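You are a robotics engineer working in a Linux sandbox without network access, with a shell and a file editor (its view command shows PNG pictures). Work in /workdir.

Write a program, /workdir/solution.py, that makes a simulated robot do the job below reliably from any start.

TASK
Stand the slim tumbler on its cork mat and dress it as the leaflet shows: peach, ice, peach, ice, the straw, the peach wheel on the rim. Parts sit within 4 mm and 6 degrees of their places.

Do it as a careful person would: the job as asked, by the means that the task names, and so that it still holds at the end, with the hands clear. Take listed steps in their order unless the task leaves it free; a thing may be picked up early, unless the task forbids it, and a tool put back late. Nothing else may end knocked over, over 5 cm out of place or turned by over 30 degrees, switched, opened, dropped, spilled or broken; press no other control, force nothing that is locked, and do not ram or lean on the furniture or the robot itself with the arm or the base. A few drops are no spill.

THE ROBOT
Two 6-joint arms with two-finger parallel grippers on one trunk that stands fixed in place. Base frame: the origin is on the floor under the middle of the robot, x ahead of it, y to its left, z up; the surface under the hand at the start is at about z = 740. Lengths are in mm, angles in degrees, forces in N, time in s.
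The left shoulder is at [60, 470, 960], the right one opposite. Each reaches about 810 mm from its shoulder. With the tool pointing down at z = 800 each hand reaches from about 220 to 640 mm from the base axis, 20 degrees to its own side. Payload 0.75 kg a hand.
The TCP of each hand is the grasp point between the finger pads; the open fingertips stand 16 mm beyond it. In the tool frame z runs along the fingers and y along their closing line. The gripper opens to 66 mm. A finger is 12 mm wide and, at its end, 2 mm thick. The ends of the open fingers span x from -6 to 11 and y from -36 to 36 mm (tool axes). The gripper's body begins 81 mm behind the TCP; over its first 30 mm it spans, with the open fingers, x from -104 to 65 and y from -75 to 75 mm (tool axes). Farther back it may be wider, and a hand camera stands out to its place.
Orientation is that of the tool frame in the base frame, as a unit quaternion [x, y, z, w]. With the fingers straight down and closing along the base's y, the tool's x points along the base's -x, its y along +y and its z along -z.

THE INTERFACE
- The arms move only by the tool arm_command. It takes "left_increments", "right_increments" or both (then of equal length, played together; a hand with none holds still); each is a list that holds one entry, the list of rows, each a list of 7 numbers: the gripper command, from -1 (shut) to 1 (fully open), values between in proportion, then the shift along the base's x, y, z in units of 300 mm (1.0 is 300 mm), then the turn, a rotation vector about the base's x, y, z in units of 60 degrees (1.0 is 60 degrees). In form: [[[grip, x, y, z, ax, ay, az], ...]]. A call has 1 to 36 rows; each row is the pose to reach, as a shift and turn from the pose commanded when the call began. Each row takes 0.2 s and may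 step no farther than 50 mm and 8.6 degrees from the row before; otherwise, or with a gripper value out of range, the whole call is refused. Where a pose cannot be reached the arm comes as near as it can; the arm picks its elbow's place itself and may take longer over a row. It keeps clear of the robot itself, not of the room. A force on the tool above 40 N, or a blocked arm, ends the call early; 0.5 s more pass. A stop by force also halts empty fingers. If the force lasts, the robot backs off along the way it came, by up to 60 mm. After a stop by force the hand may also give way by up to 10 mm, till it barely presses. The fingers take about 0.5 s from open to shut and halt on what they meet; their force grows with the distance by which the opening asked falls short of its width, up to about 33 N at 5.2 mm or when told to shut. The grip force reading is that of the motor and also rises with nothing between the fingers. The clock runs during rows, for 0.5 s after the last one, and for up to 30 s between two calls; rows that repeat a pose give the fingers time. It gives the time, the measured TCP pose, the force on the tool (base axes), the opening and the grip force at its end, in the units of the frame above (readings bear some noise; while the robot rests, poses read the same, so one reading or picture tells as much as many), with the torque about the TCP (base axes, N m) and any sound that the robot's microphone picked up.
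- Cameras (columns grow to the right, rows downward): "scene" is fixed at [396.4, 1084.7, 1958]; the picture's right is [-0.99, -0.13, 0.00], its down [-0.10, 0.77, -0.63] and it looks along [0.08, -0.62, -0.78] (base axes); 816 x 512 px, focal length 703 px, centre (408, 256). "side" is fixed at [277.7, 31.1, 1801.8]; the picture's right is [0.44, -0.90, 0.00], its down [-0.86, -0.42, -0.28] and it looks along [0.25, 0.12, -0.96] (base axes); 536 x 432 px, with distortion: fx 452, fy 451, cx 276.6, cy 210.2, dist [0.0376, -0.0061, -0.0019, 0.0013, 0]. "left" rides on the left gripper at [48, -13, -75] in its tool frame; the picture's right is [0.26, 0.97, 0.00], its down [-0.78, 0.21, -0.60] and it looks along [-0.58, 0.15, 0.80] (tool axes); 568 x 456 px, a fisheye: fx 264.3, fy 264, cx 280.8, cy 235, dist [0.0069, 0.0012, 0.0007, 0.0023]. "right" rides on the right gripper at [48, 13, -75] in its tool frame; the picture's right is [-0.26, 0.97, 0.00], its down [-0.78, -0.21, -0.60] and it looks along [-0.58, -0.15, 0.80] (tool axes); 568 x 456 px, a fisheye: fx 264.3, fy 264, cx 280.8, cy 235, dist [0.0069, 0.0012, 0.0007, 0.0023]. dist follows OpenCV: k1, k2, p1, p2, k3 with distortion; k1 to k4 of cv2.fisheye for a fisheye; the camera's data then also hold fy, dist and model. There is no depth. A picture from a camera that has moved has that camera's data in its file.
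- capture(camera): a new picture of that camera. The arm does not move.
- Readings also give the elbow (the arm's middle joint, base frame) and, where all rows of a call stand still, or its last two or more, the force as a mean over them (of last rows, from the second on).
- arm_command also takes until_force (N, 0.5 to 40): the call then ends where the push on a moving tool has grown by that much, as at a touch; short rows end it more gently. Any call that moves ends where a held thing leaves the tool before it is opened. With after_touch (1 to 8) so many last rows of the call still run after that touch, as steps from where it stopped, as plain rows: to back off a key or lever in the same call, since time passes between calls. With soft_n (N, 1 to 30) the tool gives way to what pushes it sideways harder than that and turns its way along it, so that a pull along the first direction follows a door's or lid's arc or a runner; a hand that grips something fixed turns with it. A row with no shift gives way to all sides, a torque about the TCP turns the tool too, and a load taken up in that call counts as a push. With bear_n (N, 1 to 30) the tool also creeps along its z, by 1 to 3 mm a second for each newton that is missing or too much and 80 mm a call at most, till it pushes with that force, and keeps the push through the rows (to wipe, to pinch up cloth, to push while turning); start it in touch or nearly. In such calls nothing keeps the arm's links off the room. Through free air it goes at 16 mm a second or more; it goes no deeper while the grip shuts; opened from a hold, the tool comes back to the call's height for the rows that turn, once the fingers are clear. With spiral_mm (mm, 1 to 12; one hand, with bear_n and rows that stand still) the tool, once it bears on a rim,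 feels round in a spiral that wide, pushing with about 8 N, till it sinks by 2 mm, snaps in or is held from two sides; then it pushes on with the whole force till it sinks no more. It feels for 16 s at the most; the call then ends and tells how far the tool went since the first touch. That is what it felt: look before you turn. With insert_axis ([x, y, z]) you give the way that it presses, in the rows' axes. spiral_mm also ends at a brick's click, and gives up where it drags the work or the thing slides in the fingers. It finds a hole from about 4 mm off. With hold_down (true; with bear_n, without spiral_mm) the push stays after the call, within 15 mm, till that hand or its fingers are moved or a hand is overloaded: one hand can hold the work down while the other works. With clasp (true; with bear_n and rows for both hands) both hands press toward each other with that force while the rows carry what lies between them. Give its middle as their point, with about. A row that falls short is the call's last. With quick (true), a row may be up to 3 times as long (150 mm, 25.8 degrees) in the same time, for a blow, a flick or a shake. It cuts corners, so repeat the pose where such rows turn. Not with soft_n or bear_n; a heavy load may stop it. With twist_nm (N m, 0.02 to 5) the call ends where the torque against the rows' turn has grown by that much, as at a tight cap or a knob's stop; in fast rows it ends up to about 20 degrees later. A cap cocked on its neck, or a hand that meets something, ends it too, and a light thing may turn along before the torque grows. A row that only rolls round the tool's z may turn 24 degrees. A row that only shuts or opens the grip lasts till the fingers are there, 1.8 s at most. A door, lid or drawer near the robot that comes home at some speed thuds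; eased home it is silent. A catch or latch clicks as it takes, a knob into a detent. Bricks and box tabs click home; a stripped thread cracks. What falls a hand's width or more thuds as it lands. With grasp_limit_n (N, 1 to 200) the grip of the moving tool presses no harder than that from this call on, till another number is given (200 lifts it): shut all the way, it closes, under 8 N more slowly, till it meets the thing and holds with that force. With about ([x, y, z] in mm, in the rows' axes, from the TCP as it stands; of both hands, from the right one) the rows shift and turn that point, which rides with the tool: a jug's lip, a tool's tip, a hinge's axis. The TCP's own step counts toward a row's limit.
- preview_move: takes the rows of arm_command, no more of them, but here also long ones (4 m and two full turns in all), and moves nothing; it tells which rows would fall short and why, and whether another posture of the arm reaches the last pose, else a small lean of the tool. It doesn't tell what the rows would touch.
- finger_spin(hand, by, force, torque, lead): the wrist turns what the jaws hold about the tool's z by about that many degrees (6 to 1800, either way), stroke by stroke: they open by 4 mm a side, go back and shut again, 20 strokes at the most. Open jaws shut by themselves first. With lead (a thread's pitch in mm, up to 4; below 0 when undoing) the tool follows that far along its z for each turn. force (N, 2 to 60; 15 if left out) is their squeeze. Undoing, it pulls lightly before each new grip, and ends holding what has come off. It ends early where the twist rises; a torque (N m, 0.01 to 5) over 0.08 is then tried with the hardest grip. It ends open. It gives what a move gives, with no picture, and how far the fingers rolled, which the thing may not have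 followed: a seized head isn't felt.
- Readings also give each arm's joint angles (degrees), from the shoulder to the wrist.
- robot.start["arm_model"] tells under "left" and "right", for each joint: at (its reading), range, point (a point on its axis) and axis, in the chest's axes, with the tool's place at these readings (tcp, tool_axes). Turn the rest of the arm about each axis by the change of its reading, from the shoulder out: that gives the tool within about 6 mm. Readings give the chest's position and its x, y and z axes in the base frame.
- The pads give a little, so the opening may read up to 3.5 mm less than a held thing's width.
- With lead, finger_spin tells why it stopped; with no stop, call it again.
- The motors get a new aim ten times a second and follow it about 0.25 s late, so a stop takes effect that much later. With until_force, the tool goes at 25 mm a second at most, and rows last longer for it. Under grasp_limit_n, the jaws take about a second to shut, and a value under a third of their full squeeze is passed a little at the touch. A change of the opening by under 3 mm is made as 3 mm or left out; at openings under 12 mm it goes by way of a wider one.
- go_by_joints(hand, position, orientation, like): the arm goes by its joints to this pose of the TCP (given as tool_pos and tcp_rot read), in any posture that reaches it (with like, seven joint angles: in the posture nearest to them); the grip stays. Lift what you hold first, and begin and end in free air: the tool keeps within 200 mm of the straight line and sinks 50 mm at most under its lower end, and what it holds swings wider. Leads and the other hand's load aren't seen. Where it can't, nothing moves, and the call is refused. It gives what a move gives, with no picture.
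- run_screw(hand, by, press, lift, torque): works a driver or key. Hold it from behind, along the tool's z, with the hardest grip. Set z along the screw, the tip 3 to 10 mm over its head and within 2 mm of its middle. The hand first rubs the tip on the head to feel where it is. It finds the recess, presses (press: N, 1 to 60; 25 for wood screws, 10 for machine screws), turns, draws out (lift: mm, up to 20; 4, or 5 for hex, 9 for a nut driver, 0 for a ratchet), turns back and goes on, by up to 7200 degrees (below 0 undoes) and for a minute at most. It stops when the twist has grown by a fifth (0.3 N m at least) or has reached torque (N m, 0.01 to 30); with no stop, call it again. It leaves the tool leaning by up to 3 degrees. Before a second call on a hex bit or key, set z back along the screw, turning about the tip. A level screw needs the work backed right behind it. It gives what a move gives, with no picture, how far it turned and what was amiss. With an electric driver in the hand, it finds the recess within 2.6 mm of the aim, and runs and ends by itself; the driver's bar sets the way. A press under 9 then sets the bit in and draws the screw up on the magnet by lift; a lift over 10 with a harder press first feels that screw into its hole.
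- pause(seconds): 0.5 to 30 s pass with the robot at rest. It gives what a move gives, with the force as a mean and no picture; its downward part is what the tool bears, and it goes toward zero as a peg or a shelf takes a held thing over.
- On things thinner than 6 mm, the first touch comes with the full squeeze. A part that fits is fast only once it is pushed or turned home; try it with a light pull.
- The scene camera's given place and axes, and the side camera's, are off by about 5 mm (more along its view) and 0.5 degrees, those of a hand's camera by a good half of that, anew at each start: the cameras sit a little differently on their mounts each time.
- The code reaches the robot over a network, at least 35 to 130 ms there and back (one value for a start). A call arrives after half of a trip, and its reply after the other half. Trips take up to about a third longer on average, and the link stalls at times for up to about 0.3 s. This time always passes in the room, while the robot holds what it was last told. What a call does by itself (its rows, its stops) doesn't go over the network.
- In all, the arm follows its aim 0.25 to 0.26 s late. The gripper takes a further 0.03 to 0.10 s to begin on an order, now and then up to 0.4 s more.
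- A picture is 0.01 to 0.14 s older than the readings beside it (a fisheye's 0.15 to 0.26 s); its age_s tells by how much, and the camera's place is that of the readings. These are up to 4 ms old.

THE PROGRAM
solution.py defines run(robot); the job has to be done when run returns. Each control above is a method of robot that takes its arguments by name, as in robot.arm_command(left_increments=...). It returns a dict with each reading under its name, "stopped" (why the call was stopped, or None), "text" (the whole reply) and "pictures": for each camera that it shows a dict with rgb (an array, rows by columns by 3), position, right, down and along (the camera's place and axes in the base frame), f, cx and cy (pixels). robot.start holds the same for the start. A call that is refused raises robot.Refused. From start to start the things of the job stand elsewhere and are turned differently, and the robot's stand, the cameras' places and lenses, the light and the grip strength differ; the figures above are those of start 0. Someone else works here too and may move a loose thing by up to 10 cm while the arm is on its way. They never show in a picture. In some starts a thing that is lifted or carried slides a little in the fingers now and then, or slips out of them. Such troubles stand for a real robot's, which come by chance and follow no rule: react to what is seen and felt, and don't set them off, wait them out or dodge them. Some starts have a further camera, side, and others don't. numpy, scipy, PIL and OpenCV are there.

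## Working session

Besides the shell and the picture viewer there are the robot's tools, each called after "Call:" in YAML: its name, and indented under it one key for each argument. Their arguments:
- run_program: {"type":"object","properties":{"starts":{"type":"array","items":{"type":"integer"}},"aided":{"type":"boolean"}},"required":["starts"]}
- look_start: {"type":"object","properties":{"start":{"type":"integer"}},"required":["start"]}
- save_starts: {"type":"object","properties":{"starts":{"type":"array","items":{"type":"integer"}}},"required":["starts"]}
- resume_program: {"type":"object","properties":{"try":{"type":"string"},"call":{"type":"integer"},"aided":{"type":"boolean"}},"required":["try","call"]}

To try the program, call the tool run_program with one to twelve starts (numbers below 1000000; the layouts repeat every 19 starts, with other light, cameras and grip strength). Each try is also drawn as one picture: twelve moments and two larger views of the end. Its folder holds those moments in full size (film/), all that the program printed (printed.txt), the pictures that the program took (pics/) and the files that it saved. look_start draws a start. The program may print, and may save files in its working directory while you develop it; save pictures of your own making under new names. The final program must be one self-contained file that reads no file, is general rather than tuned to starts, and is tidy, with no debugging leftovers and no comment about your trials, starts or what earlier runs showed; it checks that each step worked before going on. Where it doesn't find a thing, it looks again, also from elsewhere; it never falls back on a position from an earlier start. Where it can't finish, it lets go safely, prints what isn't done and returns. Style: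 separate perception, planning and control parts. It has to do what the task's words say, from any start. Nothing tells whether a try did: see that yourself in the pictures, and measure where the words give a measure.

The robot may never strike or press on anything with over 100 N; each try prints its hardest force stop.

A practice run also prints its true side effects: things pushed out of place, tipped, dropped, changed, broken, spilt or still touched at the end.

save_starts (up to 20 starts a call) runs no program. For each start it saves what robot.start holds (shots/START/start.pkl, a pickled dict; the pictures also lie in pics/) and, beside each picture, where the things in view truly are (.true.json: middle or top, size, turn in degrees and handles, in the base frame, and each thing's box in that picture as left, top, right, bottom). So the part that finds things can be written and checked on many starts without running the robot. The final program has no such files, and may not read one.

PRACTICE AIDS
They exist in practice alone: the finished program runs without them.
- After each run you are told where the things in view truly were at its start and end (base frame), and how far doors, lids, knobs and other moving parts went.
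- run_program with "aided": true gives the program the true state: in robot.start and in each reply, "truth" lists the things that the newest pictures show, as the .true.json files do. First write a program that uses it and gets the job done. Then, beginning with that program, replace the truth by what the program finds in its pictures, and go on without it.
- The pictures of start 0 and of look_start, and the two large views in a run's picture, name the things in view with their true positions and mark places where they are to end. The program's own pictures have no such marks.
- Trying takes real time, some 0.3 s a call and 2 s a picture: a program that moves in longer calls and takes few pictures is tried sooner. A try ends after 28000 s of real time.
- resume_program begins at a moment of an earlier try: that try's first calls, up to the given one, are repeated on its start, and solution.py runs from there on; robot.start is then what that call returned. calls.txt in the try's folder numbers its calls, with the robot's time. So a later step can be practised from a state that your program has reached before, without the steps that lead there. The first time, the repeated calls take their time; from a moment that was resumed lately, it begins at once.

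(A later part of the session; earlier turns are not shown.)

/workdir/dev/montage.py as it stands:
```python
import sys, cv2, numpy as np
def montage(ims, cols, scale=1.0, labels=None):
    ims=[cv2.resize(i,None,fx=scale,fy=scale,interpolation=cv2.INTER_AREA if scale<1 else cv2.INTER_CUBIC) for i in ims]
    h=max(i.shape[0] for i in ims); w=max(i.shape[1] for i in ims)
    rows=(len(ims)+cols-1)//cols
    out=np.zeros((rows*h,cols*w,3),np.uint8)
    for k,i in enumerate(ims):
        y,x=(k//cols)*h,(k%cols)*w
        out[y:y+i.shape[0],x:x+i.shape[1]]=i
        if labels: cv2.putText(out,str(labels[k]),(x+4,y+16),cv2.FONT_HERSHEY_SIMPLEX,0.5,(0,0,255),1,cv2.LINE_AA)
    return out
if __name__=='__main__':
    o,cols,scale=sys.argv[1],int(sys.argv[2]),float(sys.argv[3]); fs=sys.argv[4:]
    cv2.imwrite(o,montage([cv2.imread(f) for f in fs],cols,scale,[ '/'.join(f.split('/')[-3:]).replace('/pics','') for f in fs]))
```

Call:
run_program:
  starts: [1]
  aided: true

```text
start 1: the program ran to its end; ended at 33 s after 48 calls; force stops 0; side effects: none; picture: runs/003_start1/film.png
truly, at the start (base frame, mm): rimmed cork mat middle [581.0, 267.0, 745.0], turned -120.0 degrees; slim sugared tumbler middle [449.0, 379.0, 820.0], turned -112.0 degrees; peach piece middle [429.0, 144.0, 764.0], turned -115.0 degrees; ice block middle [605.0, 595.0, 760.0], turned -78.0 degrees; peach piece middle [442.0, 78.0, 764.0], turned -135.0 degrees; ice block middle [609.0, 535.0, 760.0], turned -92.0 degrees; peach wheel middle [387.0, 45.0, 786.0], turned -127.0 degrees; striped straw middle [571.0, -100.0, 841.0], turned -68.0 degrees; garnish board middle [416.0, 85.0, 761.0], turned -127.0 degrees; wooden straw stand middle [568.0, -100.0, 765.0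], turned -68.0 degrees; steel ice pan middle [610.0, 567.0, 746.0], turned -86.0 degrees
truly, at the end (base frame, mm): rimmed cork mat middle [581.0, 267.0, 745.0], turned -120.0 degrees; slim sugared tumbler middle [449.0, 379.0, 820.0], turned -112.0 degrees; peach piece middle [429.0, 144.0, 764.0], turned -115.0 degrees; ice block middle [605.0, 595.0, 760.0], turned -78.0 degrees; peach piece middle [442.0, 78.0, 764.0], turned -135.0 degrees; ice block middle [609.0, 535.0, 760.0], turned -92.0 degrees; peach wheel middle [387.0, 45.0, 786.0], turned -127.0 degrees; striped straw middle [571.0, -100.0, 841.0], turned -68.0 degrees; garnish board middle [416.0, 85.0, 761.0], turned -127.0 degrees; wooden straw stand middle [568.0, -100.0, 765.0], turned -68.0 degrees; steel ice pan middle [610.0, 567.0, 746.0], turned -86.0 degrees
, 1.0]]} []
{'stopped': None, 't': 31.4, 'left_tool_pos': [394.0, 298.1, 984.3], 'left_tcp_rot': [0.001, 1.0, 0.004, -0.01], 'left_force': [-2.2, 1.6, -3.2], 'left_mean force': [-1.52, 0.8, -1.99], 'left_moment': [-0.18, -0.15, 0.0], 'left_grip_width': 0.0, 'left_finger_force': 25.9, 'left_joint angles': [27.2, 5.5, 0.0, 97.8, 0.0, 77.9, 27.1], 'left_elbow': [138.0, 430.0, 1253.0], "left joints allow a turn about the tool's z of": [200.0, -140.0], 'chest position': [0.2, -0.1, 960.0], 'chest axes': [[1.0, 0.0, 0.0], [0.0, 1.0, 0.0], [0.0, 0.0, 1.0]]} []
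{'stopped': None, 'text': 'left hand would fall short: row 1 (row 1: the arm is stretched; short by 233.0 mm and 0.0 degrees; no clear posture reaches the last pose from here)', 'left hand would fall short': 'row 1 (row 1: the arm is stretched; short by 233.0 mm and 0.0 degrees; no clear posture reaches the last pose from here)', 'truth': [{'name': 'rimmed cork mat', 'centre': [581.0, 267.0, 745.0], 'size': [96.0, 96.0, 11.0], 'yaw': -120.0, 'tilt': 0, 'foot_top_z': [740.0, 751.0]}, {'name': 'slim sugared tumbler', 'centre': [449.0, 379.0, 820.0], 'size': [58.0, 58.0, 160.0], 'yaw': -112.0, 'tilt': 0, 'foot_top_z': [740.0, 900.0]}, {'name': 'peach piece', 'centre': [429.0, 144.0, 764.0], 'size': [29.0, 29.0, 29.0], 'yaw': -115.0, 'tilt': 0, 'foot_top_z': [750.0, 779.0]}, {'name': 'ice block', 'centre': [605.0, 595.0, 760.0], 'size': [34.0, 33.0, 34.0], 'yaw': -78.0, 'tilt': 7, 'foot_top_z': [740.0, 780.0]}, {'name': 'peach piece', 'centre': [442.0, 78.0, 764.0], 'size': [29.0, 29.0, 29.0], 'yaw': -135.0, 'tilt': 0, 'foot_top_z': [750.0, 779.0]}, {'name': 'ice block', 'centre': [609.0, 535.0, 760.0], 'size': [34.0, 33.0, 34.0], 'yaw': -92.0, 'tilt': 7, 'foot_top_z': [740.0, 780.0]}, {'name': 'peach wheel', 'centre': [387.0, 45.0, 786.0], 'size': [50.0, 10.0, 50.0], 'yaw': -127.0, 'tilt': 0, 'foot_top_z': [761.0, 811.0]}, {'name': 'striped straw', 'centre': [571.0, -100.0, 841.0], 'size': [6.0, 6.0, 190.0], 'yaw': -68.0, 'tilt': 2, 'foot_top_z': [746.0, 936.0]}, {'name': 'garnish board', 'centre': [416.0, 85.0, 761.0], 'size': [170.0, 110.0, 42.0], 'yaw': -127.0, 'tilt': 0, 'foot_top_z': [740.0, 782.0]}, {'name': 'wooden straw stand', 'centre': [568.0, -100.0, 765.0], 'size': [50.0, 50.0, 50.0], 'yaw': -68.0, 'tilt': 0, 'foot_top_z': [740.0, 790.0]}, {'name': 'steel ice pan',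 'centre': [610.0, 567.0, 746.0], 'size': [140.0, 90.0, 12.0], 'yaw': -86.0, 'tilt': 0, 'foot_top_z': [740.0, 752.0]}], 'pictures': {}}
```

```bash
cd /workdir; ls -R runs/003_start1 | head -60; cut -c1-700 runs/003_start1/printed.txt | head -110; head -5 runs/003_start1/calls.txt
```

```text
runs/003_start1:
calls.txt
film
film.png
pics
printed.txt
solution.py

runs/003_start1/film:
00_0s.png
01_5s.png
02_5s.png
03_11s.png
04_16s.png
05_16s.png
06_21s.png
07_21s.png
08_27s.png
09_32s.png
10_32s.png
11_33s.png

runs/003_start1/pics:
000_left.json
000_left.png
000_right.json
000_right.png
000_scene.json
000_scene.png
000_side.json
000_side.png
035_left.json
035_left.png
038_left.json
038_left.png
039_right.json
039_right.png
043_left.json
043_left.png
044_right.json
044_right.png
047_left.json
047_left.png
048_right.json
048_right.png
052_left.json
052_left.png
053_right.json
053_right.png
/workdir/runs/003_start1 True 3.13.15 (main, Aug  5 2026, 12:25:43) [GCC 15.3.0]
['stopped', 'text', 't', 'left_tool_pos', 'left_tcp_rot', 'left_force', 'left_moment', 'left_grip_width', 'left_finger_force', 'left_joint angles', 'left_elbow', 'right_tool_pos', 'right_tcp_rot', 'right_force', 'right_moment', 'right_grip_width', 'right_finger_force', 'right_joint angles', 'right_elbow', 'chest position', 'chest axes', 'truth', 'pictures', 'arm_model'] ['Refused', 'start']
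[{'name': 'rimmed cork mat', 'centre': [581.0, 267.0, 745.0], 'size': [96.0, 96.0, 11.0], 'yaw': -120.0, 'tilt': 0, 'foot_top_z': [740.0, 751.0]}, {'name': 'slim sugared tumbler', 'centre': [449.0, 379.0, 820.0], 'size': [58.0, 58.0, 160.0], 'yaw': -112.0, 'tilt': 0, 'foot_top_z': [740.0, 900.0]}, {'name': 'peach piece', 'centre': [429.0, 144.0, 764.0], 'size': [29.0, 29.0, 29.0], 'yaw': -115.0, 'tilt': 0, 'foot_top_z': [750.0, 779.0]}, {'name': 'ice block', 'centre': [605.0, 595.0, 760.0], 'size': [34.0, 33.0, 34.0], 'yaw': -78.0, 'tilt': 7, 'foot_top_z': [740.0, 780.0]}, {'name': 'peach piece', 'centre': [442.0, 78.0, 764.0], 'size': [29.0, 29.0, 29.0], 'yaw': -135.0, 'tilt': 0, 'foot_top_
{'stopped': None, 't': 0.8, 'left_tool_pos': [385.7, 297.5, 979.1], 'left_tcp_rot': [0.0, 1.0, 0.004, -0.004], 'left_force': [-7.8, 4.5, -3.1], 'left_moment': [-0.14, -0.16, 0.06], 'left_grip_width': 65.9, 'left_finger_force': 0.0, 'left_joint angles': [28.0, 4.0, 0.0, 100.7, -0.1, 75.9, 27.9], 'left_elbow': [131.0, 432.3, 1255.0], "left joints allow a turn about the tool's z of": [200.0, -140.0], 'chest position': [0.2, -0.1, 960.0], 'chest axes': [[1.0, 0.0, 0.0], [0.0, 1.0, 0.0], [0.0, 0.0, 1.0]]} []
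t: 0.8
left_tool_pos: [385.7, 297.5, 979.1]
left_tcp_rot: [0.0, 1.0, 0.004, -0.004]
left_force: [-7.8, 4.5, -3.1]
left_moment: [-0.14, -0.16, 0.06]
left_grip_width: 65.9
left_finger_force: 0.0
left_joint angles: [28.0, 4.0, 0.0, 100.7, -0.1, 75.9, 27.9]
left_elbow: [131.0, 432.3, 1255.0]
right_tool_pos: [288.3, -4.9, 1066.0]
right_tcp_rot: [-0.003, 1.0, -0.008, -0.004]
right_force: [-4.5, -10.1, -3.6]
right_moment: [0.07, -0.15, -0.07]
right_grip_width: 65.9
right_finger_force: 0.2
right_joint angles: [63.9, 45.1, 0.0, 17.9, 0.0, 118.0, 63.6]
right_elbow: [171.9, -241.1, 1130.0]
left joints allow a turn about the tool's z of: [200.0, -140.0]
chest position: [0.2, -0.1, 960.0]
chest axes: [[1.0, 0.0, 0.0], [0.0, 1.0, 0.0], [0.0, 0.0, 1.0]] 0.48243069648742676
{'stopped': None, 't': 2.3, 'left_tool_pos': [387.3, 297.5, 979.1], 'left_tcp_rot': [0.001, 1.0, 0.004, -0.005], 'left_force': [-6.9, 3.4, -2.0], 'left_mean force': [-7.68, 3.51, -2.55], 'left_moment': [-0.04, -0.22, -0.03], 'left_grip_width': 65.9, 'left_finger_force': 0.0, 'left_joint angles': [27.8, 4.3, 0.0, 100.3, 0.0, 76.1, 27.7], 'left_elbow': [133.1, 432.2, 1254.9], 'chest position': [0.2, -0.1, 960.0], 'chest axes': [[1.0, 0.0, 0.0], [0.0, 1.0, 0.0], [0.0, 0.0, 1.0]]} []
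t: 2.3
left_tool_pos: [387.3, 297.5, 979.1]
left_tcp_rot: [0.001, 1.0, 0.004, -0.005]
left_force: [-6.9, 3.4, -2.0]
left_mean force: [-7.68, 3.51, -2.55]
left_moment: [-0.04, -0.22, -0.03]
left_grip_width: 65.9
left_finger_force: 0.0
left_joint angles: [27.8, 4.3, 0.0, 100.3, 0.0, 76.1, 27.7]
left_elbow: [133.1, 432.2, 1254.9]
right_tool_pos: [288.3, -4.8, 1066.0]
right_tcp_rot: [-0.003, 1.0, -0.008, -0.004]
right_force: [-4.3, -8.1, -2.9]
right_mean force: [-4.21, -8.64, -3.04]
right_moment: [0.01, -0.11, -0.05]
right_grip_width: 65.9
right_finger_force: 0.0
right_joint angles: [63.9, 45.1, 0.0, 17.9, 0.0, 118.0, 63.6]
right_elbow: [171.9, -241.1, 1130.0]
chest position: [0.2, -0.1, 960.0]
chest axes: [[1.0, 0.0, 0.0], [0.0, 1.0, 0.0], [0.0, 0.0, 1.0]]
1 3.1 [387.4, 297.4, 979.1] [27.8, 4.3, 0.0, 100.3, 0.0, 76.1, 27.7] [-6.7, 3.0, -1.9]
1 3.9 [387.7, 297.8, 978.6] [27.8, 4.5, 0.0, 100.2, 0.0, 76.1, 27.7] [-7.7, 2.7, -3.3]
1 4.7 [388.5, 297.3, 979.0] [27.8, 4.6, 0.0, 100.0, 0.0, 76.2, 27.7] [-8.3, 3.4, -2.9]
1 5.4 [389.2, 297.8, 978.7] [27.6, 4.7, 0.0, 99.9, 0.0, 76.2, 27.5] [-6.5, 3.3, -1.3]
1 6.2 [390.0, 297.9, 978.5] [27.6, 4.9, 0.0, 99.7, 0.0, 76.2, 27.4] [-7.4, 2.0, -1.2]
-1 7.0 [390.1, 297.9, 978.5] [27.6, 4.9, 0.0, 99.7, 0.0, 76.2, 27.4] [-6.1, 2.9, -3.3]
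-1 7.7 [390.1, 297.8, 978.6] [27.6, 4.9, 0.0, 99.7, 0.0, 76.2, 27.4] [-0.6, 0.3, 1.1]
-1 8.5 [390.1, 297.8, 978.5] [27.6, 4.9, 0.0, 99.7, 0.0, 76.2, 27.4] [2.2, -1.0, 2.3]
-1 9.2 [390.1, 297.9, 978.4] [27.6, 4.9, 0.0, 99.7, 0.0, 76.2, 27.4] [3.6, -1.6, 1.7]
-1 10.0 [389.9, 297.9, 977.6] [27.6, 4.9, 0.0, 99.9, 0.0, 76.2, 27.4] [5.9, -2.3, 1.9]
-1 10.8 [388.4, 298.1, 976.5] [27.7, 4.9, 0.0, 100.1, 0.0, 76.2, 27.6] [8.0, -4.3, 0.6]
3 11.5 [388.3, 298.1, 976.5] [27.7, 4.9, 0.0, 100.1, 0.0, 76.2, 27.6] [0.4, -1.3, -1.2]
3 12.3 [389.6, 297.3, 978.2] [27.7, 4.9, 0.0, 99.8, 0.0, 76.2, 27.6] [-7.4, 3.6, -2.7]
3 13.0 [393.3, 298.0, 978.9] [27.3, 5.3, 0.0, 99.1, 0.0, 76.3, 27.2] [-7.6, 3.2, -2.1]
1 13.8 [393.6, 297.8, 979.5] [27.3, 5.3, 0.0, 98.9, 0.0, 76.5, 27.2] [-6.2, 4.7, -2.5]
1 14.5 [393.8, 297.4, 981.0] [27.3, 5.3, 0.0, 98.6, 0.0, 76.8, 27.2] [-8.0, 3.2, -3.0]
1 15.3 [393.9, 297.3, 981.1] [27.3, 5.4, 0.0, 98.6, 0.0, 76.8, 27.2] [-7.2, 4.1, -3.5]
1 16.0 [393.9, 297.4, 981.2] [27.3, 5.4, 0.0, 98.6, 0.0, 76.9, 27.2] [-7.3, 1.8, -2.0]
1 16.8 [393.5, 297.6, 981.5] [27.3, 5.4, 0.0, 98.5, 0.0, 77.1, 27.2] [-7.4, 3.0, -4.0]
-1 17.6 [393.7, 298.0, 981.5] [27.3, 5.4, 0.0, 98.5, 0.0, 77.1, 27.2] [-7.3, 3.1, -2.2]
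-1 18.3 [393.8, 298.0, 981.2] [27.3, 5.4, 0.0, 98.5, 0.0, 77.1, 27.2] [-7.6, 3.7, -0.9]
-1 19.1 [394.6, 297.6, 981.1] [27.3, 5.4, 0.0, 98.5, 0.0, 76.9, 27.2] [-2.3, 0.5, 0.3]
-1 19.8 [395.1, 297.3, 981.1] [27.3, 5.5, 0.0, 98.5, 0.0, 76.7, 27.2] [-2.0, 0.9, 3.0]
-1 20.6 [395.2, 297.3, 981.1] [27.3, 5.5, 0.0, 98.5, 0.0, 76.7, 27.2] [-2.5, 1.2, 2.1]
-1 21.3 [395.9, 296.9, 980.8] [27.3, 5.5, 0.0, 98.5, 0.0, 76.5, 27.2] [-0.9, 0.4, 2.2]
3 22.1 [395.4, 297.1, 980.7] [27.3, 5.5, 0.0, 98.5, 0.0, 76.6, 27.2] [-4.5, 1.9, -0.9]
3 22.9 [393.9, 298.2, 980.8] [27.3, 5.5, 0.0, 98.5, 0.0, 77.1, 27.2] [-2.3, 1.1, -1.9]
3 23.6 [393.3, 298.3, 982.4] [27.3, 5.5, 0.0, 98.1, 0.0, 77.7, 27.2] [-3.5, 2.0, -3.6]
{'stopped': None, 'taken': ''} ['left']
taken 0.9477300643920898
[{'name': 'rimmed cork mat', 'centre': [581.0, 267.0, 745.0], 'size': [96.0, 96.0, 11.0], 'yaw': -120.0, 'tilt': 0, 'foot_top_z': [740.0, 751.0]}, {'name': 'slim sugared tumbler', 'centre': [449.0, 379.0, 820.0], 'size': [58.0, 58.0, 160.0], 'yaw': -112.0, 'tilt': 0, 'foot_top_z': [740.0, 900.0]}, {'name': 'peach piece', 'centre': [429.0, 144.0, 764.0], 'size': [29.0, 29.0, 29.0], 'yaw': -115.0, 'tilt': 0, 'foot_top_z': [750.0, 779.0]}, {'name': 'ice block', 'centre': [605.0, 595.0, 760.0], 'size': [34.0, 33.0, 34.0], 'yaw': -78.0, 'tilt': 7, 'foot_top_z': [740.0, 780.0]}, {'name': 'peach piece', 'centre': [442.0, 78.0, 764.0], 'size': [29.0, 29.0, 29.0], 'yaw': -135.0, 'tilt': 0, 'foot_top_
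{'stopped': None, 't': 24.7, 'left_tool_pos': [393.6, 297.8, 983.7], 'left_tcp_rot': [0.001, 1.0, 0.003, -0.01], 'left_force': [-1.7, 0.3, -2.3], 'left_mean force': [-3.53, 1.16, -3.53], 'left_moment': [0.01, -0.12, -0.02], 'left_grip_width': 50.0, 'left_finger_force': 0.0, 'left_joint angles': [27.2, 5.5, 0.0, 97.9, 0.2, 77.9, 27.0], 'left_elbow': [138.0, 430.0, 1253.0], "left joints allow a turn about the tool's z of": [200.0, -140.0], 'chest position': [0.2, -0.1, 960.0], 'chest axes': [[1.0, 0.0, 0.0], [0.0, 1.0, 0.0], [0.0, 0.0, 1.0]]} []
{'stopped': None, 't': 26.8, 'left_tool_pos': [394.2, 298.5, 983.7], 'left_tcp_rot': [0.001, 1.0, 0.006, -0.009], 'left_force': [1.5, 0.0, -0.6], 'left_mean force': [-0.1, 0.34, -0.94], 'left_moment': [0.01, 0.26, 0.03], 'left_grip_width': 33.0, 'left_finger_force': 0.2, 'left_joint angles': [27.2, 5.5, 0.0, 97.9, -0.1, 77.9, 27.1], 'left_elbow': [138.0, 430.0, 1253.0], "left joints allow a turn about the tool's z of": [200.0, -140.0], 'chest position': [0.2, -0.1, 960.0], 'chest axes': [[1.0, 0.0, 0.0], [0.0, 1.0, 0.0], [0.0, 0.0, 1.0]]} []
{'stopped': None, 't': 29.3, 'left_tool_pos': [394.1, 298.0, 984.1], 'left_tcp_rot': [0.001, 1.0, 0.004, -0.009], 'left_force': [0.1, 0.0, 0.1], 'left_mean force': [0.01, 0.21, -0.67], 'left_moment': [0.09, 0.03, 0.0], 'left_grip_width': 17.0, 'left_finger_force': 0.0, 'left_joint angles': [27.2, 5.5, 0.0, 97.9, 0.1, 77.9, 27.1], 'left_elbow': [138.0, 430.0, 1253.0], "left joints allow a turn about the tool's z of": [200.0, -140.0], 'chest position': [0.2, -0.1, 960.0], 'chest axes': [[1.0, 0.0, 0.0], [0.0, 1.0, 0.0], [0.0, 0.0, 1.0]]} []
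{'stopped': None, 't': 31.4, 'left_tool_pos': [394.0, 298.1, 984.3], 'left_tcp_rot': [0.001, 1.0, 0.004, -0.01], 'left_force': [-2.2, 1.6, -3.2], 'left_mean force': [-1.52, 0.8, -1.99], 'left_moment': [-0.18, -0.15, 0.0], 'left_grip_width': 0.0, 'left_finger_force': 25.9, 'left_joint angles': [27.2, 5.5, 0.0, 97.8, 0.0, 77.9, 27.1], 'left_elbow': [138.0, 430.0, 1253.0], "left joints allow a turn about the tool's z of": [200.0, -140.0], 'chest position': [0.2, -0.1, 960.0], 'chest axes': [[1.0, 0.0, 0.0], [0.0, 1.0, 0.0], [0.0, 0.0, 1.0]]} []
{'stopped': None, 'text': 'left hand would fall short: row 1 (row 1: the arm is stretched; short by 233.0 mm and 0.0 degrees; no clear posture reaches the last pose from here)', 'left hand would fall short': 'row 1 (row 1: the arm is stretched; short by 233.0 mm and 0.0 degrees; no clear posture reaches the last pose from here)', 'truth': [{'name': 'rimmed cork mat', 'centre': [581.0, 267.0, 745.0], 'size': [96.0, 96.0, 11.0], 'yaw': -120.0, 'tilt': 0, 'foot_top_z': [740.0, 751.0]}, {'name': 'slim sugared tumbler', 'centre': [449.0, 379.0, 820.0], 'size': [58.0, 58.0, 160.0], 'yaw': -112.0, 'tilt': 0, 'foot_top_z': [740.0, 900.0]}, {'name': 'peach piece', 'centre': [429.0, 144.0, 764.0], 'si
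1 0.8 s arm_command
2 2.3 s pause
3 3.1 s arm_command
4 3.9 s arm_command
5 4.7 s arm_command
```

View /workdir/runs/003_start1/film.png

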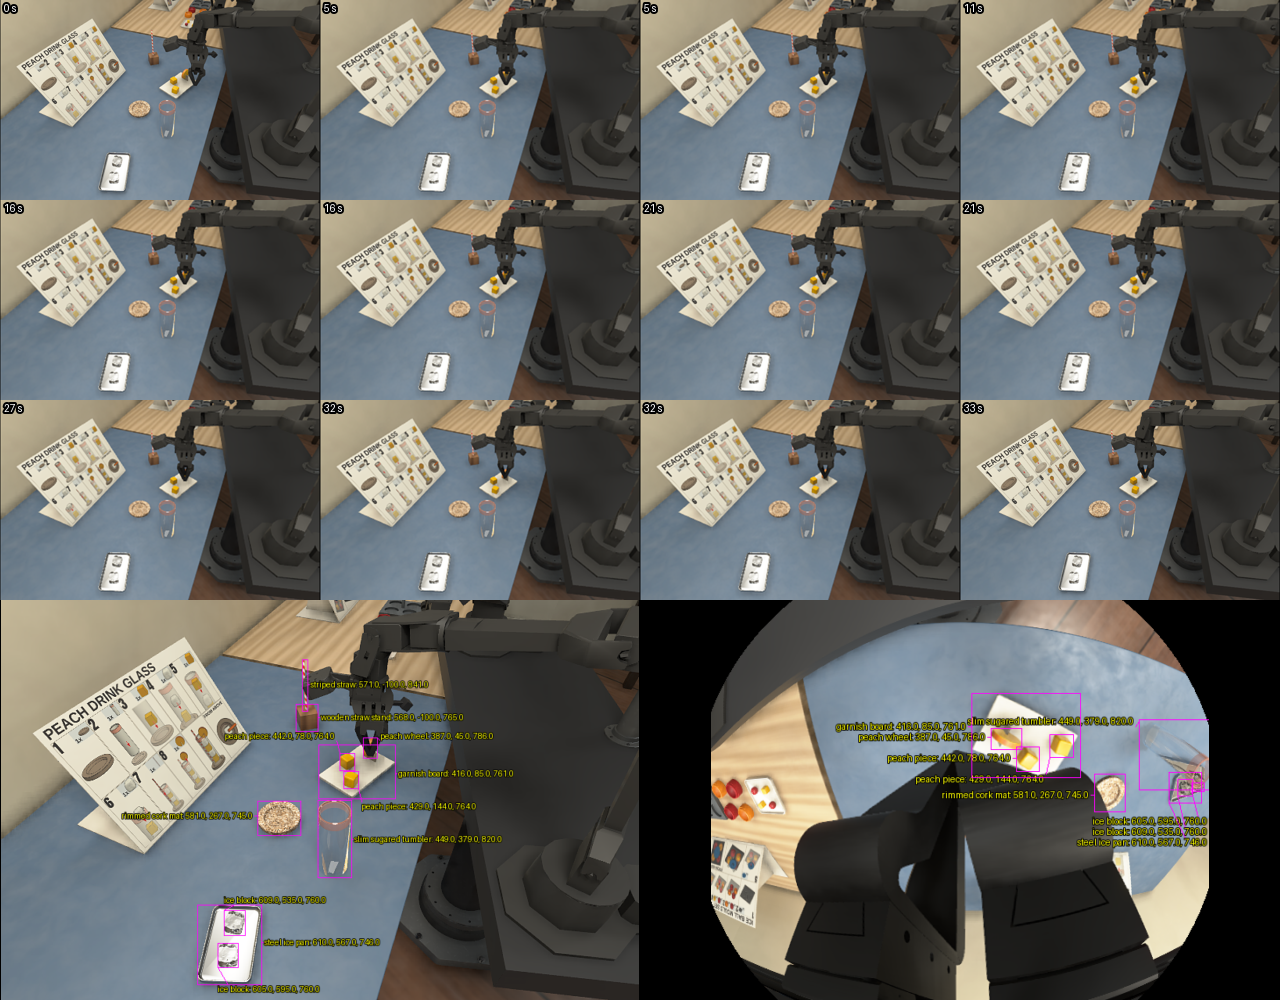

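```bash
cd /workdir; cat > dev/mot.py <<'E'
import numpy as np, pickle
from scipy.spatial.transform import Rotation as Rot
UP=np.array([0,0,1.])
def toolR(heading,lean=0.0,roll=0.0):
    a,l=np.radians([heading,lean]); h=np.array([np.cos(a),np.sin(a),0])
    z=-UP*np.cos(l)+h*np.sin(l); x=-h*np.cos(l)-UP*np.sin(l)
    return Rot.from_rotvec(h*np.radians(roll)).as_matrix()@np.array([x,np.cross(z,x),z]).T
class Arm:
    def __init__(s,robot,side,log):
        s.robot,s.side,s.log=robot,side,log; s.r=robot.start; s.p,s.R=s.read(); s.g=s.r[side+'_grip_width']/33-1
    def read(s): return np.array(s.r[s.side+'_tool_pos']),Rot.from_quat(s.r[s.side+'_tcp_rot']).as_matrix()
    def go(s,p=None,R=None,width=None,step=35,hold=1,**kw):
        p=s.p if p is None else np.array(p,float); R=s.R if R is None else R
        if width is not None: s.g=width/33-1
        d=p-s.p; rv=Rot.from_matrix(R@s.R.T).as_rotvec(degrees=True)
        n=int(max(1,np.ceil(np.linalg.norm(d)/step),np.ceil(np.linalg.norm(rv)/7)))
        rows=[[s.g,*(d*f/300),*(rv*f/60)] for f in list(np.arange(1,n+1)/n)+[1]*hold]
        s.r=s.robot.arm_command(**{s.side+'_increments':[[[float(x) for x in r] for r in rows]]},**kw)
        s.p,s.R=p,R
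        if s.r['stopped']: print('STOPPED',s.r['stopped']); s.p,s.R=s.read()
        return s.r
    def snap(s,tag,cams=None):
        for c in cams or [s.side]:
            r=s.robot.capture(camera=c)
            s.log.append(dict(tag=tag,side=s.side,cam=c,pic=r['pictures'][c],truth=r.get('truth'),read={k:v for k,v in s.r.items() if k not in('pictures','truth','text')},cmd=(s.p,s.R)))
def radial(p,side='left'): return np.degrees(np.arctan2(p[1]-(470 if side=='left' else -470),p[0]-60))
def things(r,name): return [t for t in r['truth'] if name in t['name']]
E
cat > solution.py <<'E'
import sys; sys.path.insert(0,'/workdir/dev')
from mot import *
def run(robot):
    log=[]; L=Arm(robot,'left',log); Rr=Arm(robot,'right',log); st=robot.start
    c=lambda n,i=0: np.array(things(st,n)[i]['centre'])
    def at(tag,p,z,dh=0,lean=0,back=0,A=L,roll=0):
        h=radial(p,A.side)+dh; q=np.array([p[0]-back*np.cos(np.radians(h)),p[1]-back*np.sin(np.radians(h)),z])
        A.go(q,toolR(h,lean,roll),hold=3); A.snap(tag)
        print(tag,(A.read()[0]-A.p).round(1),A.r[A.side+'_joint angles'],A.r[A.side+'_force'])
    Rr.go([330,-330,1050],toolR(20))
    L.go(L.p+[0,0,30])
    g=c('tumbler'); m=c('mat'); b=c('board'); w=c('wheel'); pan=c('pan')
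    at('glass',g,990); L.snap('scene',['scene','side'])
    at('glass',g,940); at('glass',g,940,0,20); at('glass',g,940,40,0); at('glass',g,940,-40,0); at('glass',g,940,0,-20); at('glass',g,980,0,0)
    at('pan',pan,980,0,10); at('pan',pan,900); at('pan',pan,830); at('pan',pan,800,0,20);at('pan',pan,830,40,10,30); at('pan',pan,980,0,10)
    at('mat',m,980,0,10); at('mat',m,1080,0,35); at('mat',m,930); at('mat',m,930,0,20); at('mat',m,850); at('mat',m,800); at('mat',m,850,0,30);at('mat',m,960,0,45,-80); at('mat',m,980,30,30,0)
    at('board',b,960,0,10); at('board',b,880); at('board',b,850,0,20); at('board',b,850,-40,0); at('board',b,850,40,0); at('wheel',w,840,10,10); at('wheel',w,840,-70,0);at('wheel',w,810,10,30,70);  at('board',b,980,0,10)
    L.go([330,400,1050],toolR(-10))
    s=c('straw')
    at('straw',s,1020,0,20,60,Rr); at('straw',s,980,0,20,0,Rr); at('straw',s,930,0,30,60,Rr);at('straw',s,880,0,30,60,Rr)
    pickle.dump((st,log),open('log.pkl','wb'))
E
```

```text
(no output)
```

Call:
run_program:
  starts: [1]
  aided: true

```text
start 1: the program ran to its end; ended at 88 s after 75 calls; force stops 0; side effects: none; picture: runs/004_start1/film.png
truly, at the start (base frame, mm): rimmed cork mat middle [581.0, 267.0, 745.0], turned -120.0 degrees; slim sugared tumbler middle [449.0, 379.0, 820.0], turned -112.0 degrees; peach piece middle [429.0, 144.0, 764.0], turned -115.0 degrees; ice block middle [605.0, 595.0, 760.0], turned -78.0 degrees; peach piece middle [442.0, 78.0, 764.0], turned -135.0 degrees; ice block middle [609.0, 535.0, 760.0], turned -92.0 degrees; peach wheel middle [387.0, 45.0, 786.0], turned -127.0 degrees; striped straw middle [571.0, -100.0, 841.0], turned -68.0 degrees; garnish board middle [416.0, 85.0, 761.0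], turned -127.0 degrees; wooden straw stand middle [568.0, -100.0, 765.0], turned -68.0 degrees; steel ice pan middle [610.0, 567.0, 746.0], turned -86.0 degrees
truly, at the end (base frame, mm): rimmed cork mat middle [481.0, 273.0, 745.0], turned -123.0 degrees; slim sugared tumbler middle [449.0, 379.0, 820.0], turned -112.0 degrees; peach piece middle [429.0, 144.0, 764.0], turned -115.0 degrees; ice block middle [630.0, 611.0, 760.0], turned -82.0 degrees; peach piece middle [442.0, 78.0, 764.0], turned -135.0 degrees; ice block middle [629.0, 573.0, 760.0], turned -91.0 degrees; peach wheel middle [384.0, 46.0, 786.0], turned -118.0 degrees; striped straw middle [571.0, -100.0, 841.0], turned -68.0 degrees; wooden straw stand middle [568.0, -100.0, 765.0], turned -68.0 degrees; garnish board middle [416.0, 85.0, 761.0], turned -127.0 degrees; steel ice pan middle [610.0, 567.0, 746.0], turned -86.0 degrees
-7.9, 2.0, -2.0]
glass [-1.8 -0.6 -1.1] [13.1, 24.4, 0.0, 81.5, 0.4, 94.3, -0.3] [-11.1, 1.8, -1.4]
glass [ 2.  -1.2 -5.7] [13.0, 10.7, 0.0, 92.7, 0.6, 77.8, -0.5] [10.8, -2.1, 1.6]
pan [-3.3 -1.8  0.2] [-10.0, 35.0, 0.0, 54.1, 0.4, 81.1, -0.4] [-16.0, -2.5, -3.9]
pan [-2.6 -2.3 -2.3] [-10.0, 46.2, 0.0, 49.0, 0.5, 85.1, -0.1] [-17.4, -2.9, -1.6]
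pan [-3.1 -2.7  4.6] [-9.9, 48.8, 0.0, 56.4, 0.5, 74.6, -0.2] [2.3, 0.3, 4.2]
pan [ -6.7  -3.4 -14.6] [-10.0, 41.1, 0.0, 83.9, 1.1, 36.5, -1.1] [13.6, 2.3, -5.8]
pan [-4.9 -1.7 -9.6] [-5.1, 40.3, 0.0, 75.9, -8.6, 57.9, 48.9] [-2.4, 0.5, -1.1]
pan [ -0.3  -1.4 -10.4] [-10.0, 36.7, 0.0, 53.0, 0.3, 81.4, 0.0] [-9.4, -1.1, -4.3]
mat [-0.4 -2.  -2.5] [21.3, 36.2, 0.0, 52.3, 0.4, 81.6, -0.3] [-15.7, 5.3, -3.8]
mat [  4.6  -3.1 -16.6] [21.2, 19.1, 0.0, 69.8, 0.8, 57.5, -0.7] [15.7, -6.7, 3.4]
mat [-0.4 -0.3 -5.3] [21.2, 46.6, 0.0, 43.2, 0.4, 90.3, -0.3] [-17.9, 6.2, -2.9]
mat [ -1.1  -0.2 -16.9] [21.2, 31.4, 0.0, 74.5, 0.6, 55.9, -0.7] [15.0, -6.3, -0.3]
mat [-2.9  1.1 -4.9] [21.1, 48.8, 0.0, 54.3, 0.5, 77.2, -0.5] [-15.0, 5.1, -0.1]
mat [-1.1  0.8  0.4] [21.1, 52.2, 0.0, 56.5, 0.5, 71.2, -0.5] [2.5, -1.1, 3.4]
mat [ -3.    1.7 -14.6] [21.0, 32.8, 0.0, 91.5, 1.6, 27.2, -2.0] [12.5, -4.8, -5.8]
mat [-1.3 -0.5 -7.2] [21.2, 32.4, 0.0, 74.2, 0.8, 29.1, -0.5] [-12.3, 4.6, 0.5]
mat [  0.1   0.2 -18.5] [27.3, 26.5, 0.0, 76.1, -20.8, 55.7, 44.0] [2.6, -0.5, -5.5]
board [ 0.4 -1.6 -3.3] [47.1, 28.5, 0.0, 69.4, 0.5, 72.6, -0.3] [-7.0, 6.3, -1.7]
board [-1.   2.1 -3.3] [47.0, 38.6, 0.0, 67.0, 0.4, 74.6, -0.5] [-9.9, 9.3, -0.7]
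board [ -2.    2.4 -13. ] [47.0, 30.7, 0.0, 91.7, 1.0, 39.0, -0.8] [8.5, -9.2, -4.3]
board [-0.8  3.1 -2.7] [46.7, 41.0, 0.0, 68.6, 1.0, 71.2, -40.7] [-9.6, 10.1, -0.3]
board [-0.7  2.6 -6.1] [47.1, 41.0, 0.0, 69.2, 0.0, 70.1, 39.8] [-0.7, 2.1, -0.3]
wheel [ -2.5   3.8 -14.8] [53.0, 38.7, 0.0, 77.8, -1.8, 55.2, 11.7] [8.9, -12.1, -4.1]
wheel [-0.2  2.5 -2.5] [51.9, 44.8, 0.0, 63.5, 0.9, 73.0, -70.6] [-5.7, 7.8, 1.3]
wheel [-0.2  5.1 -8.5] [56.5, 24.5, 0.0, 116.3, -32.0, 12.8, 43.7] [6.0, -7.9, -6.2]
board [ 1.2  2.3 -3.3] [46.8, 27.4, 0.0, 67.4, 0.5, 75.5, -0.5] [-9.3, 9.6, -2.7]
straw [-2.7 -2.6  3.5] [35.4, 30.1, 0.0, 55.6, 1.3, 75.0, -0.4] [-12.5, -10.3, -6.0]
straw [-3.8 -3.3  1.8] [35.5, 49.2, 0.0, 29.4, 1.2, 82.2, -0.4] [-17.8, -12.2, -5.7]
straw [ -4.4  -1.9 -11.2] [35.4, 27.3, 0.0, 83.1, 2.4, 41.3, -2.4] [12.0, 10.3, -2.0]
straw [-2.3 -1.3  6.1] [35.4, 29.5, 0.0, 86.7, 3.0, 33.9, -2.9] [1.3, 2.0, 3.5]
```

```bash
cd /workdir; cat > dev/showlog.py <<'E'
import sys,pickle,cv2; sys.path.insert(0,'/workdir/dev')
from montage import montage
st,log=pickle.load(open(sys.argv[1],'rb')); idx=eval(sys.argv[2]); 
cv2.imwrite(sys.argv[5] if len(sys.argv)>5 else 'tmp/m1.png',montage([log[i]['pic']['rgb'][...,::-1].copy() for i in idx],int(sys.argv[3]),float(sys.argv[4]),[f"{i} {log[i]['tag']}" for i in idx]))
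E
python3 - <<'E'
import pickle
st,log=pickle.load(open('runs/004_start1/log.pkl','rb'))
prev={}
for i,e in enumerate(log):
    cur={(t['name'],tuple(t['centre']),t['yaw']) for t in e['truth']}
    new=[c for c in cur if c not in prev]
    if i and new: print(i,e['tag'],e['read']['t'],new)
    prev.update({c:1 for c in cur})
print(len(log))
E
python3 dev/showlog.py runs/004_start1/log.pkl "[0,3,4,5,6,7,10,11,12]" 3 1 tmp/m1.png; python3 dev/showlog.py runs/004_start1/log.pkl "[15,17,20,22,25,29,30,31,35]" 3 1 tmp/m2.png
```

```text
12 pan 28.1 [('ice block', (630.0, 611.0, 760.0), -82.0), ('ice block', (629.0, 573.0, 760.0), -91.0)]
15 mat 35.9 [('leaflet', (865.0, 167.0, 873.0), -109.0)]
20 mat 45.8 [('rimmed cork mat', (481.0, 273.0, 745.0), -123.0)]
29 wheel 67.5 [('peach wheel', (386.0, 44.0, 786.0), -127.0)]
31 wheel 75.0 [('peach wheel', (384.0, 46.0, 786.0), -118.0)]
37
```

View /workdir/tmp/m1.png

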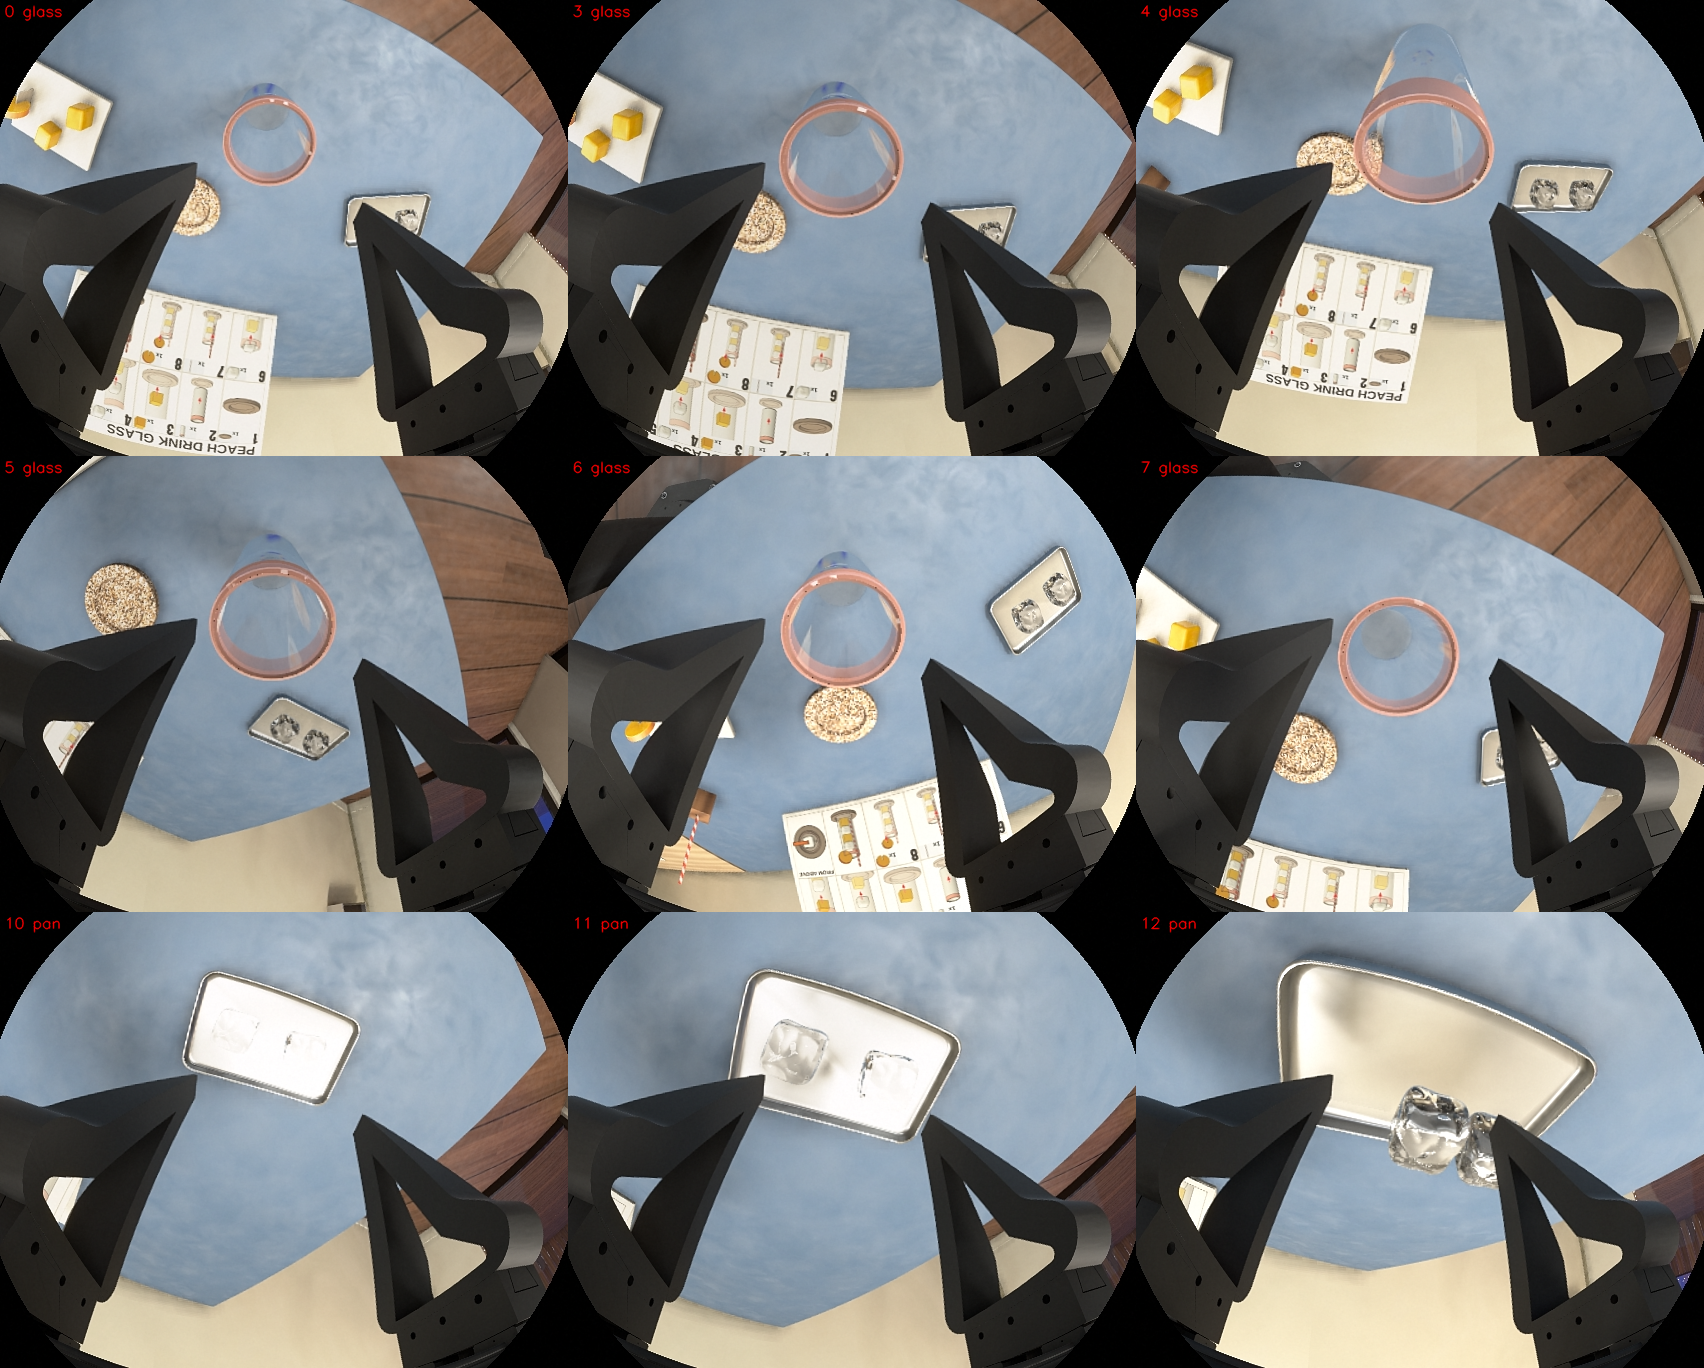

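View /workdir/tmp/m2.png

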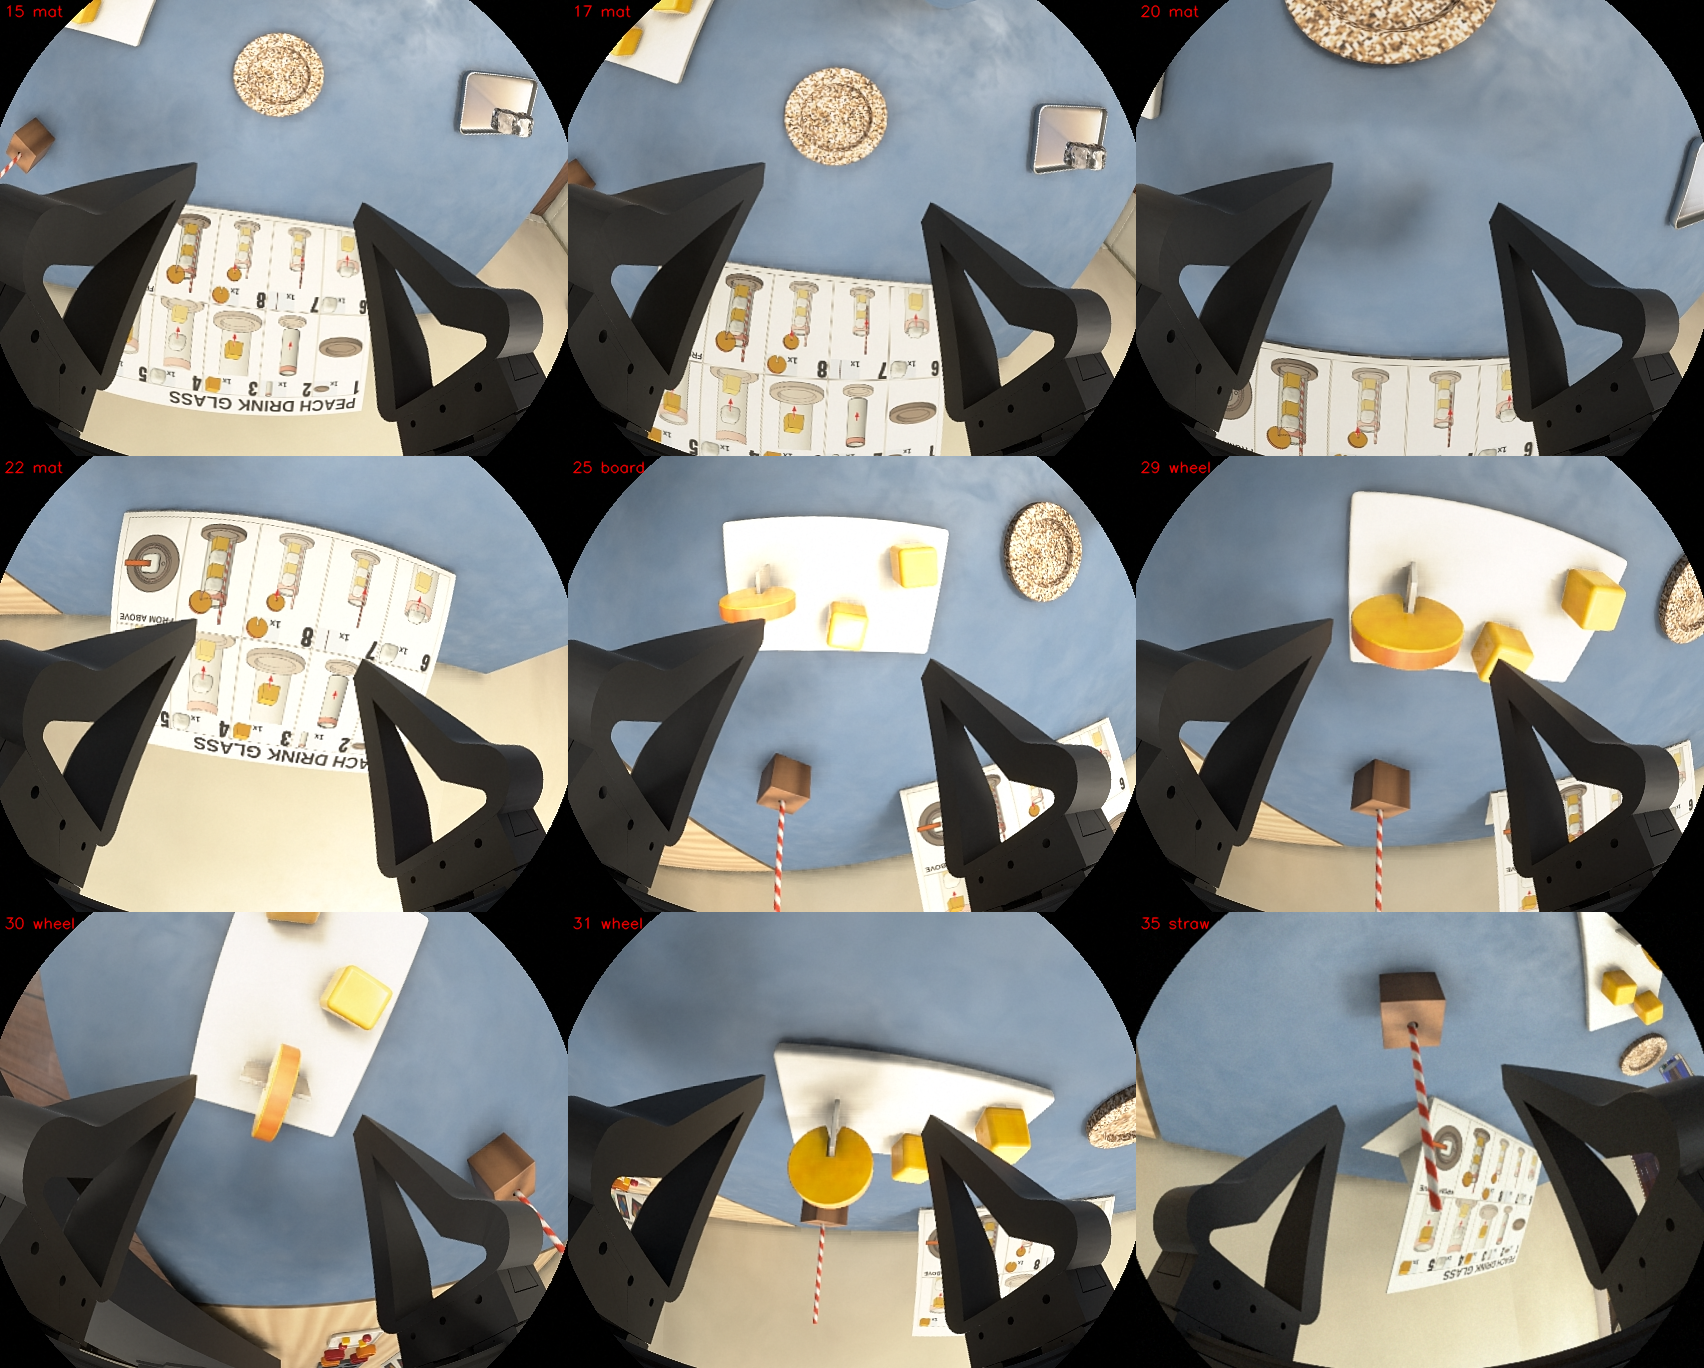

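```bash
cd /workdir; python3 - <<'E'
import pickle,cv2,sys
sys.path.insert(0,'dev'); from montage import montage
st,log=pickle.load(open('runs/004_start1/log.pkl','rb'))
def crop(i,x,y,w=130,h=130,s=4): return cv2.resize(log[i]['pic']['rgb'][y:y+h,x:x+w,::-1],None,fx=520/w,fy=520/w,interpolation=cv2.INTER_CUBIC)
cv2.imwrite('tmp/a.png',montage([crop(31,200,175),crop(22,115,55,130,130),crop(4,205,60,170,170),crop(17,205,50),crop(30,210,115),crop(12,235,150)],3))
E
```

```text
(no output)
```

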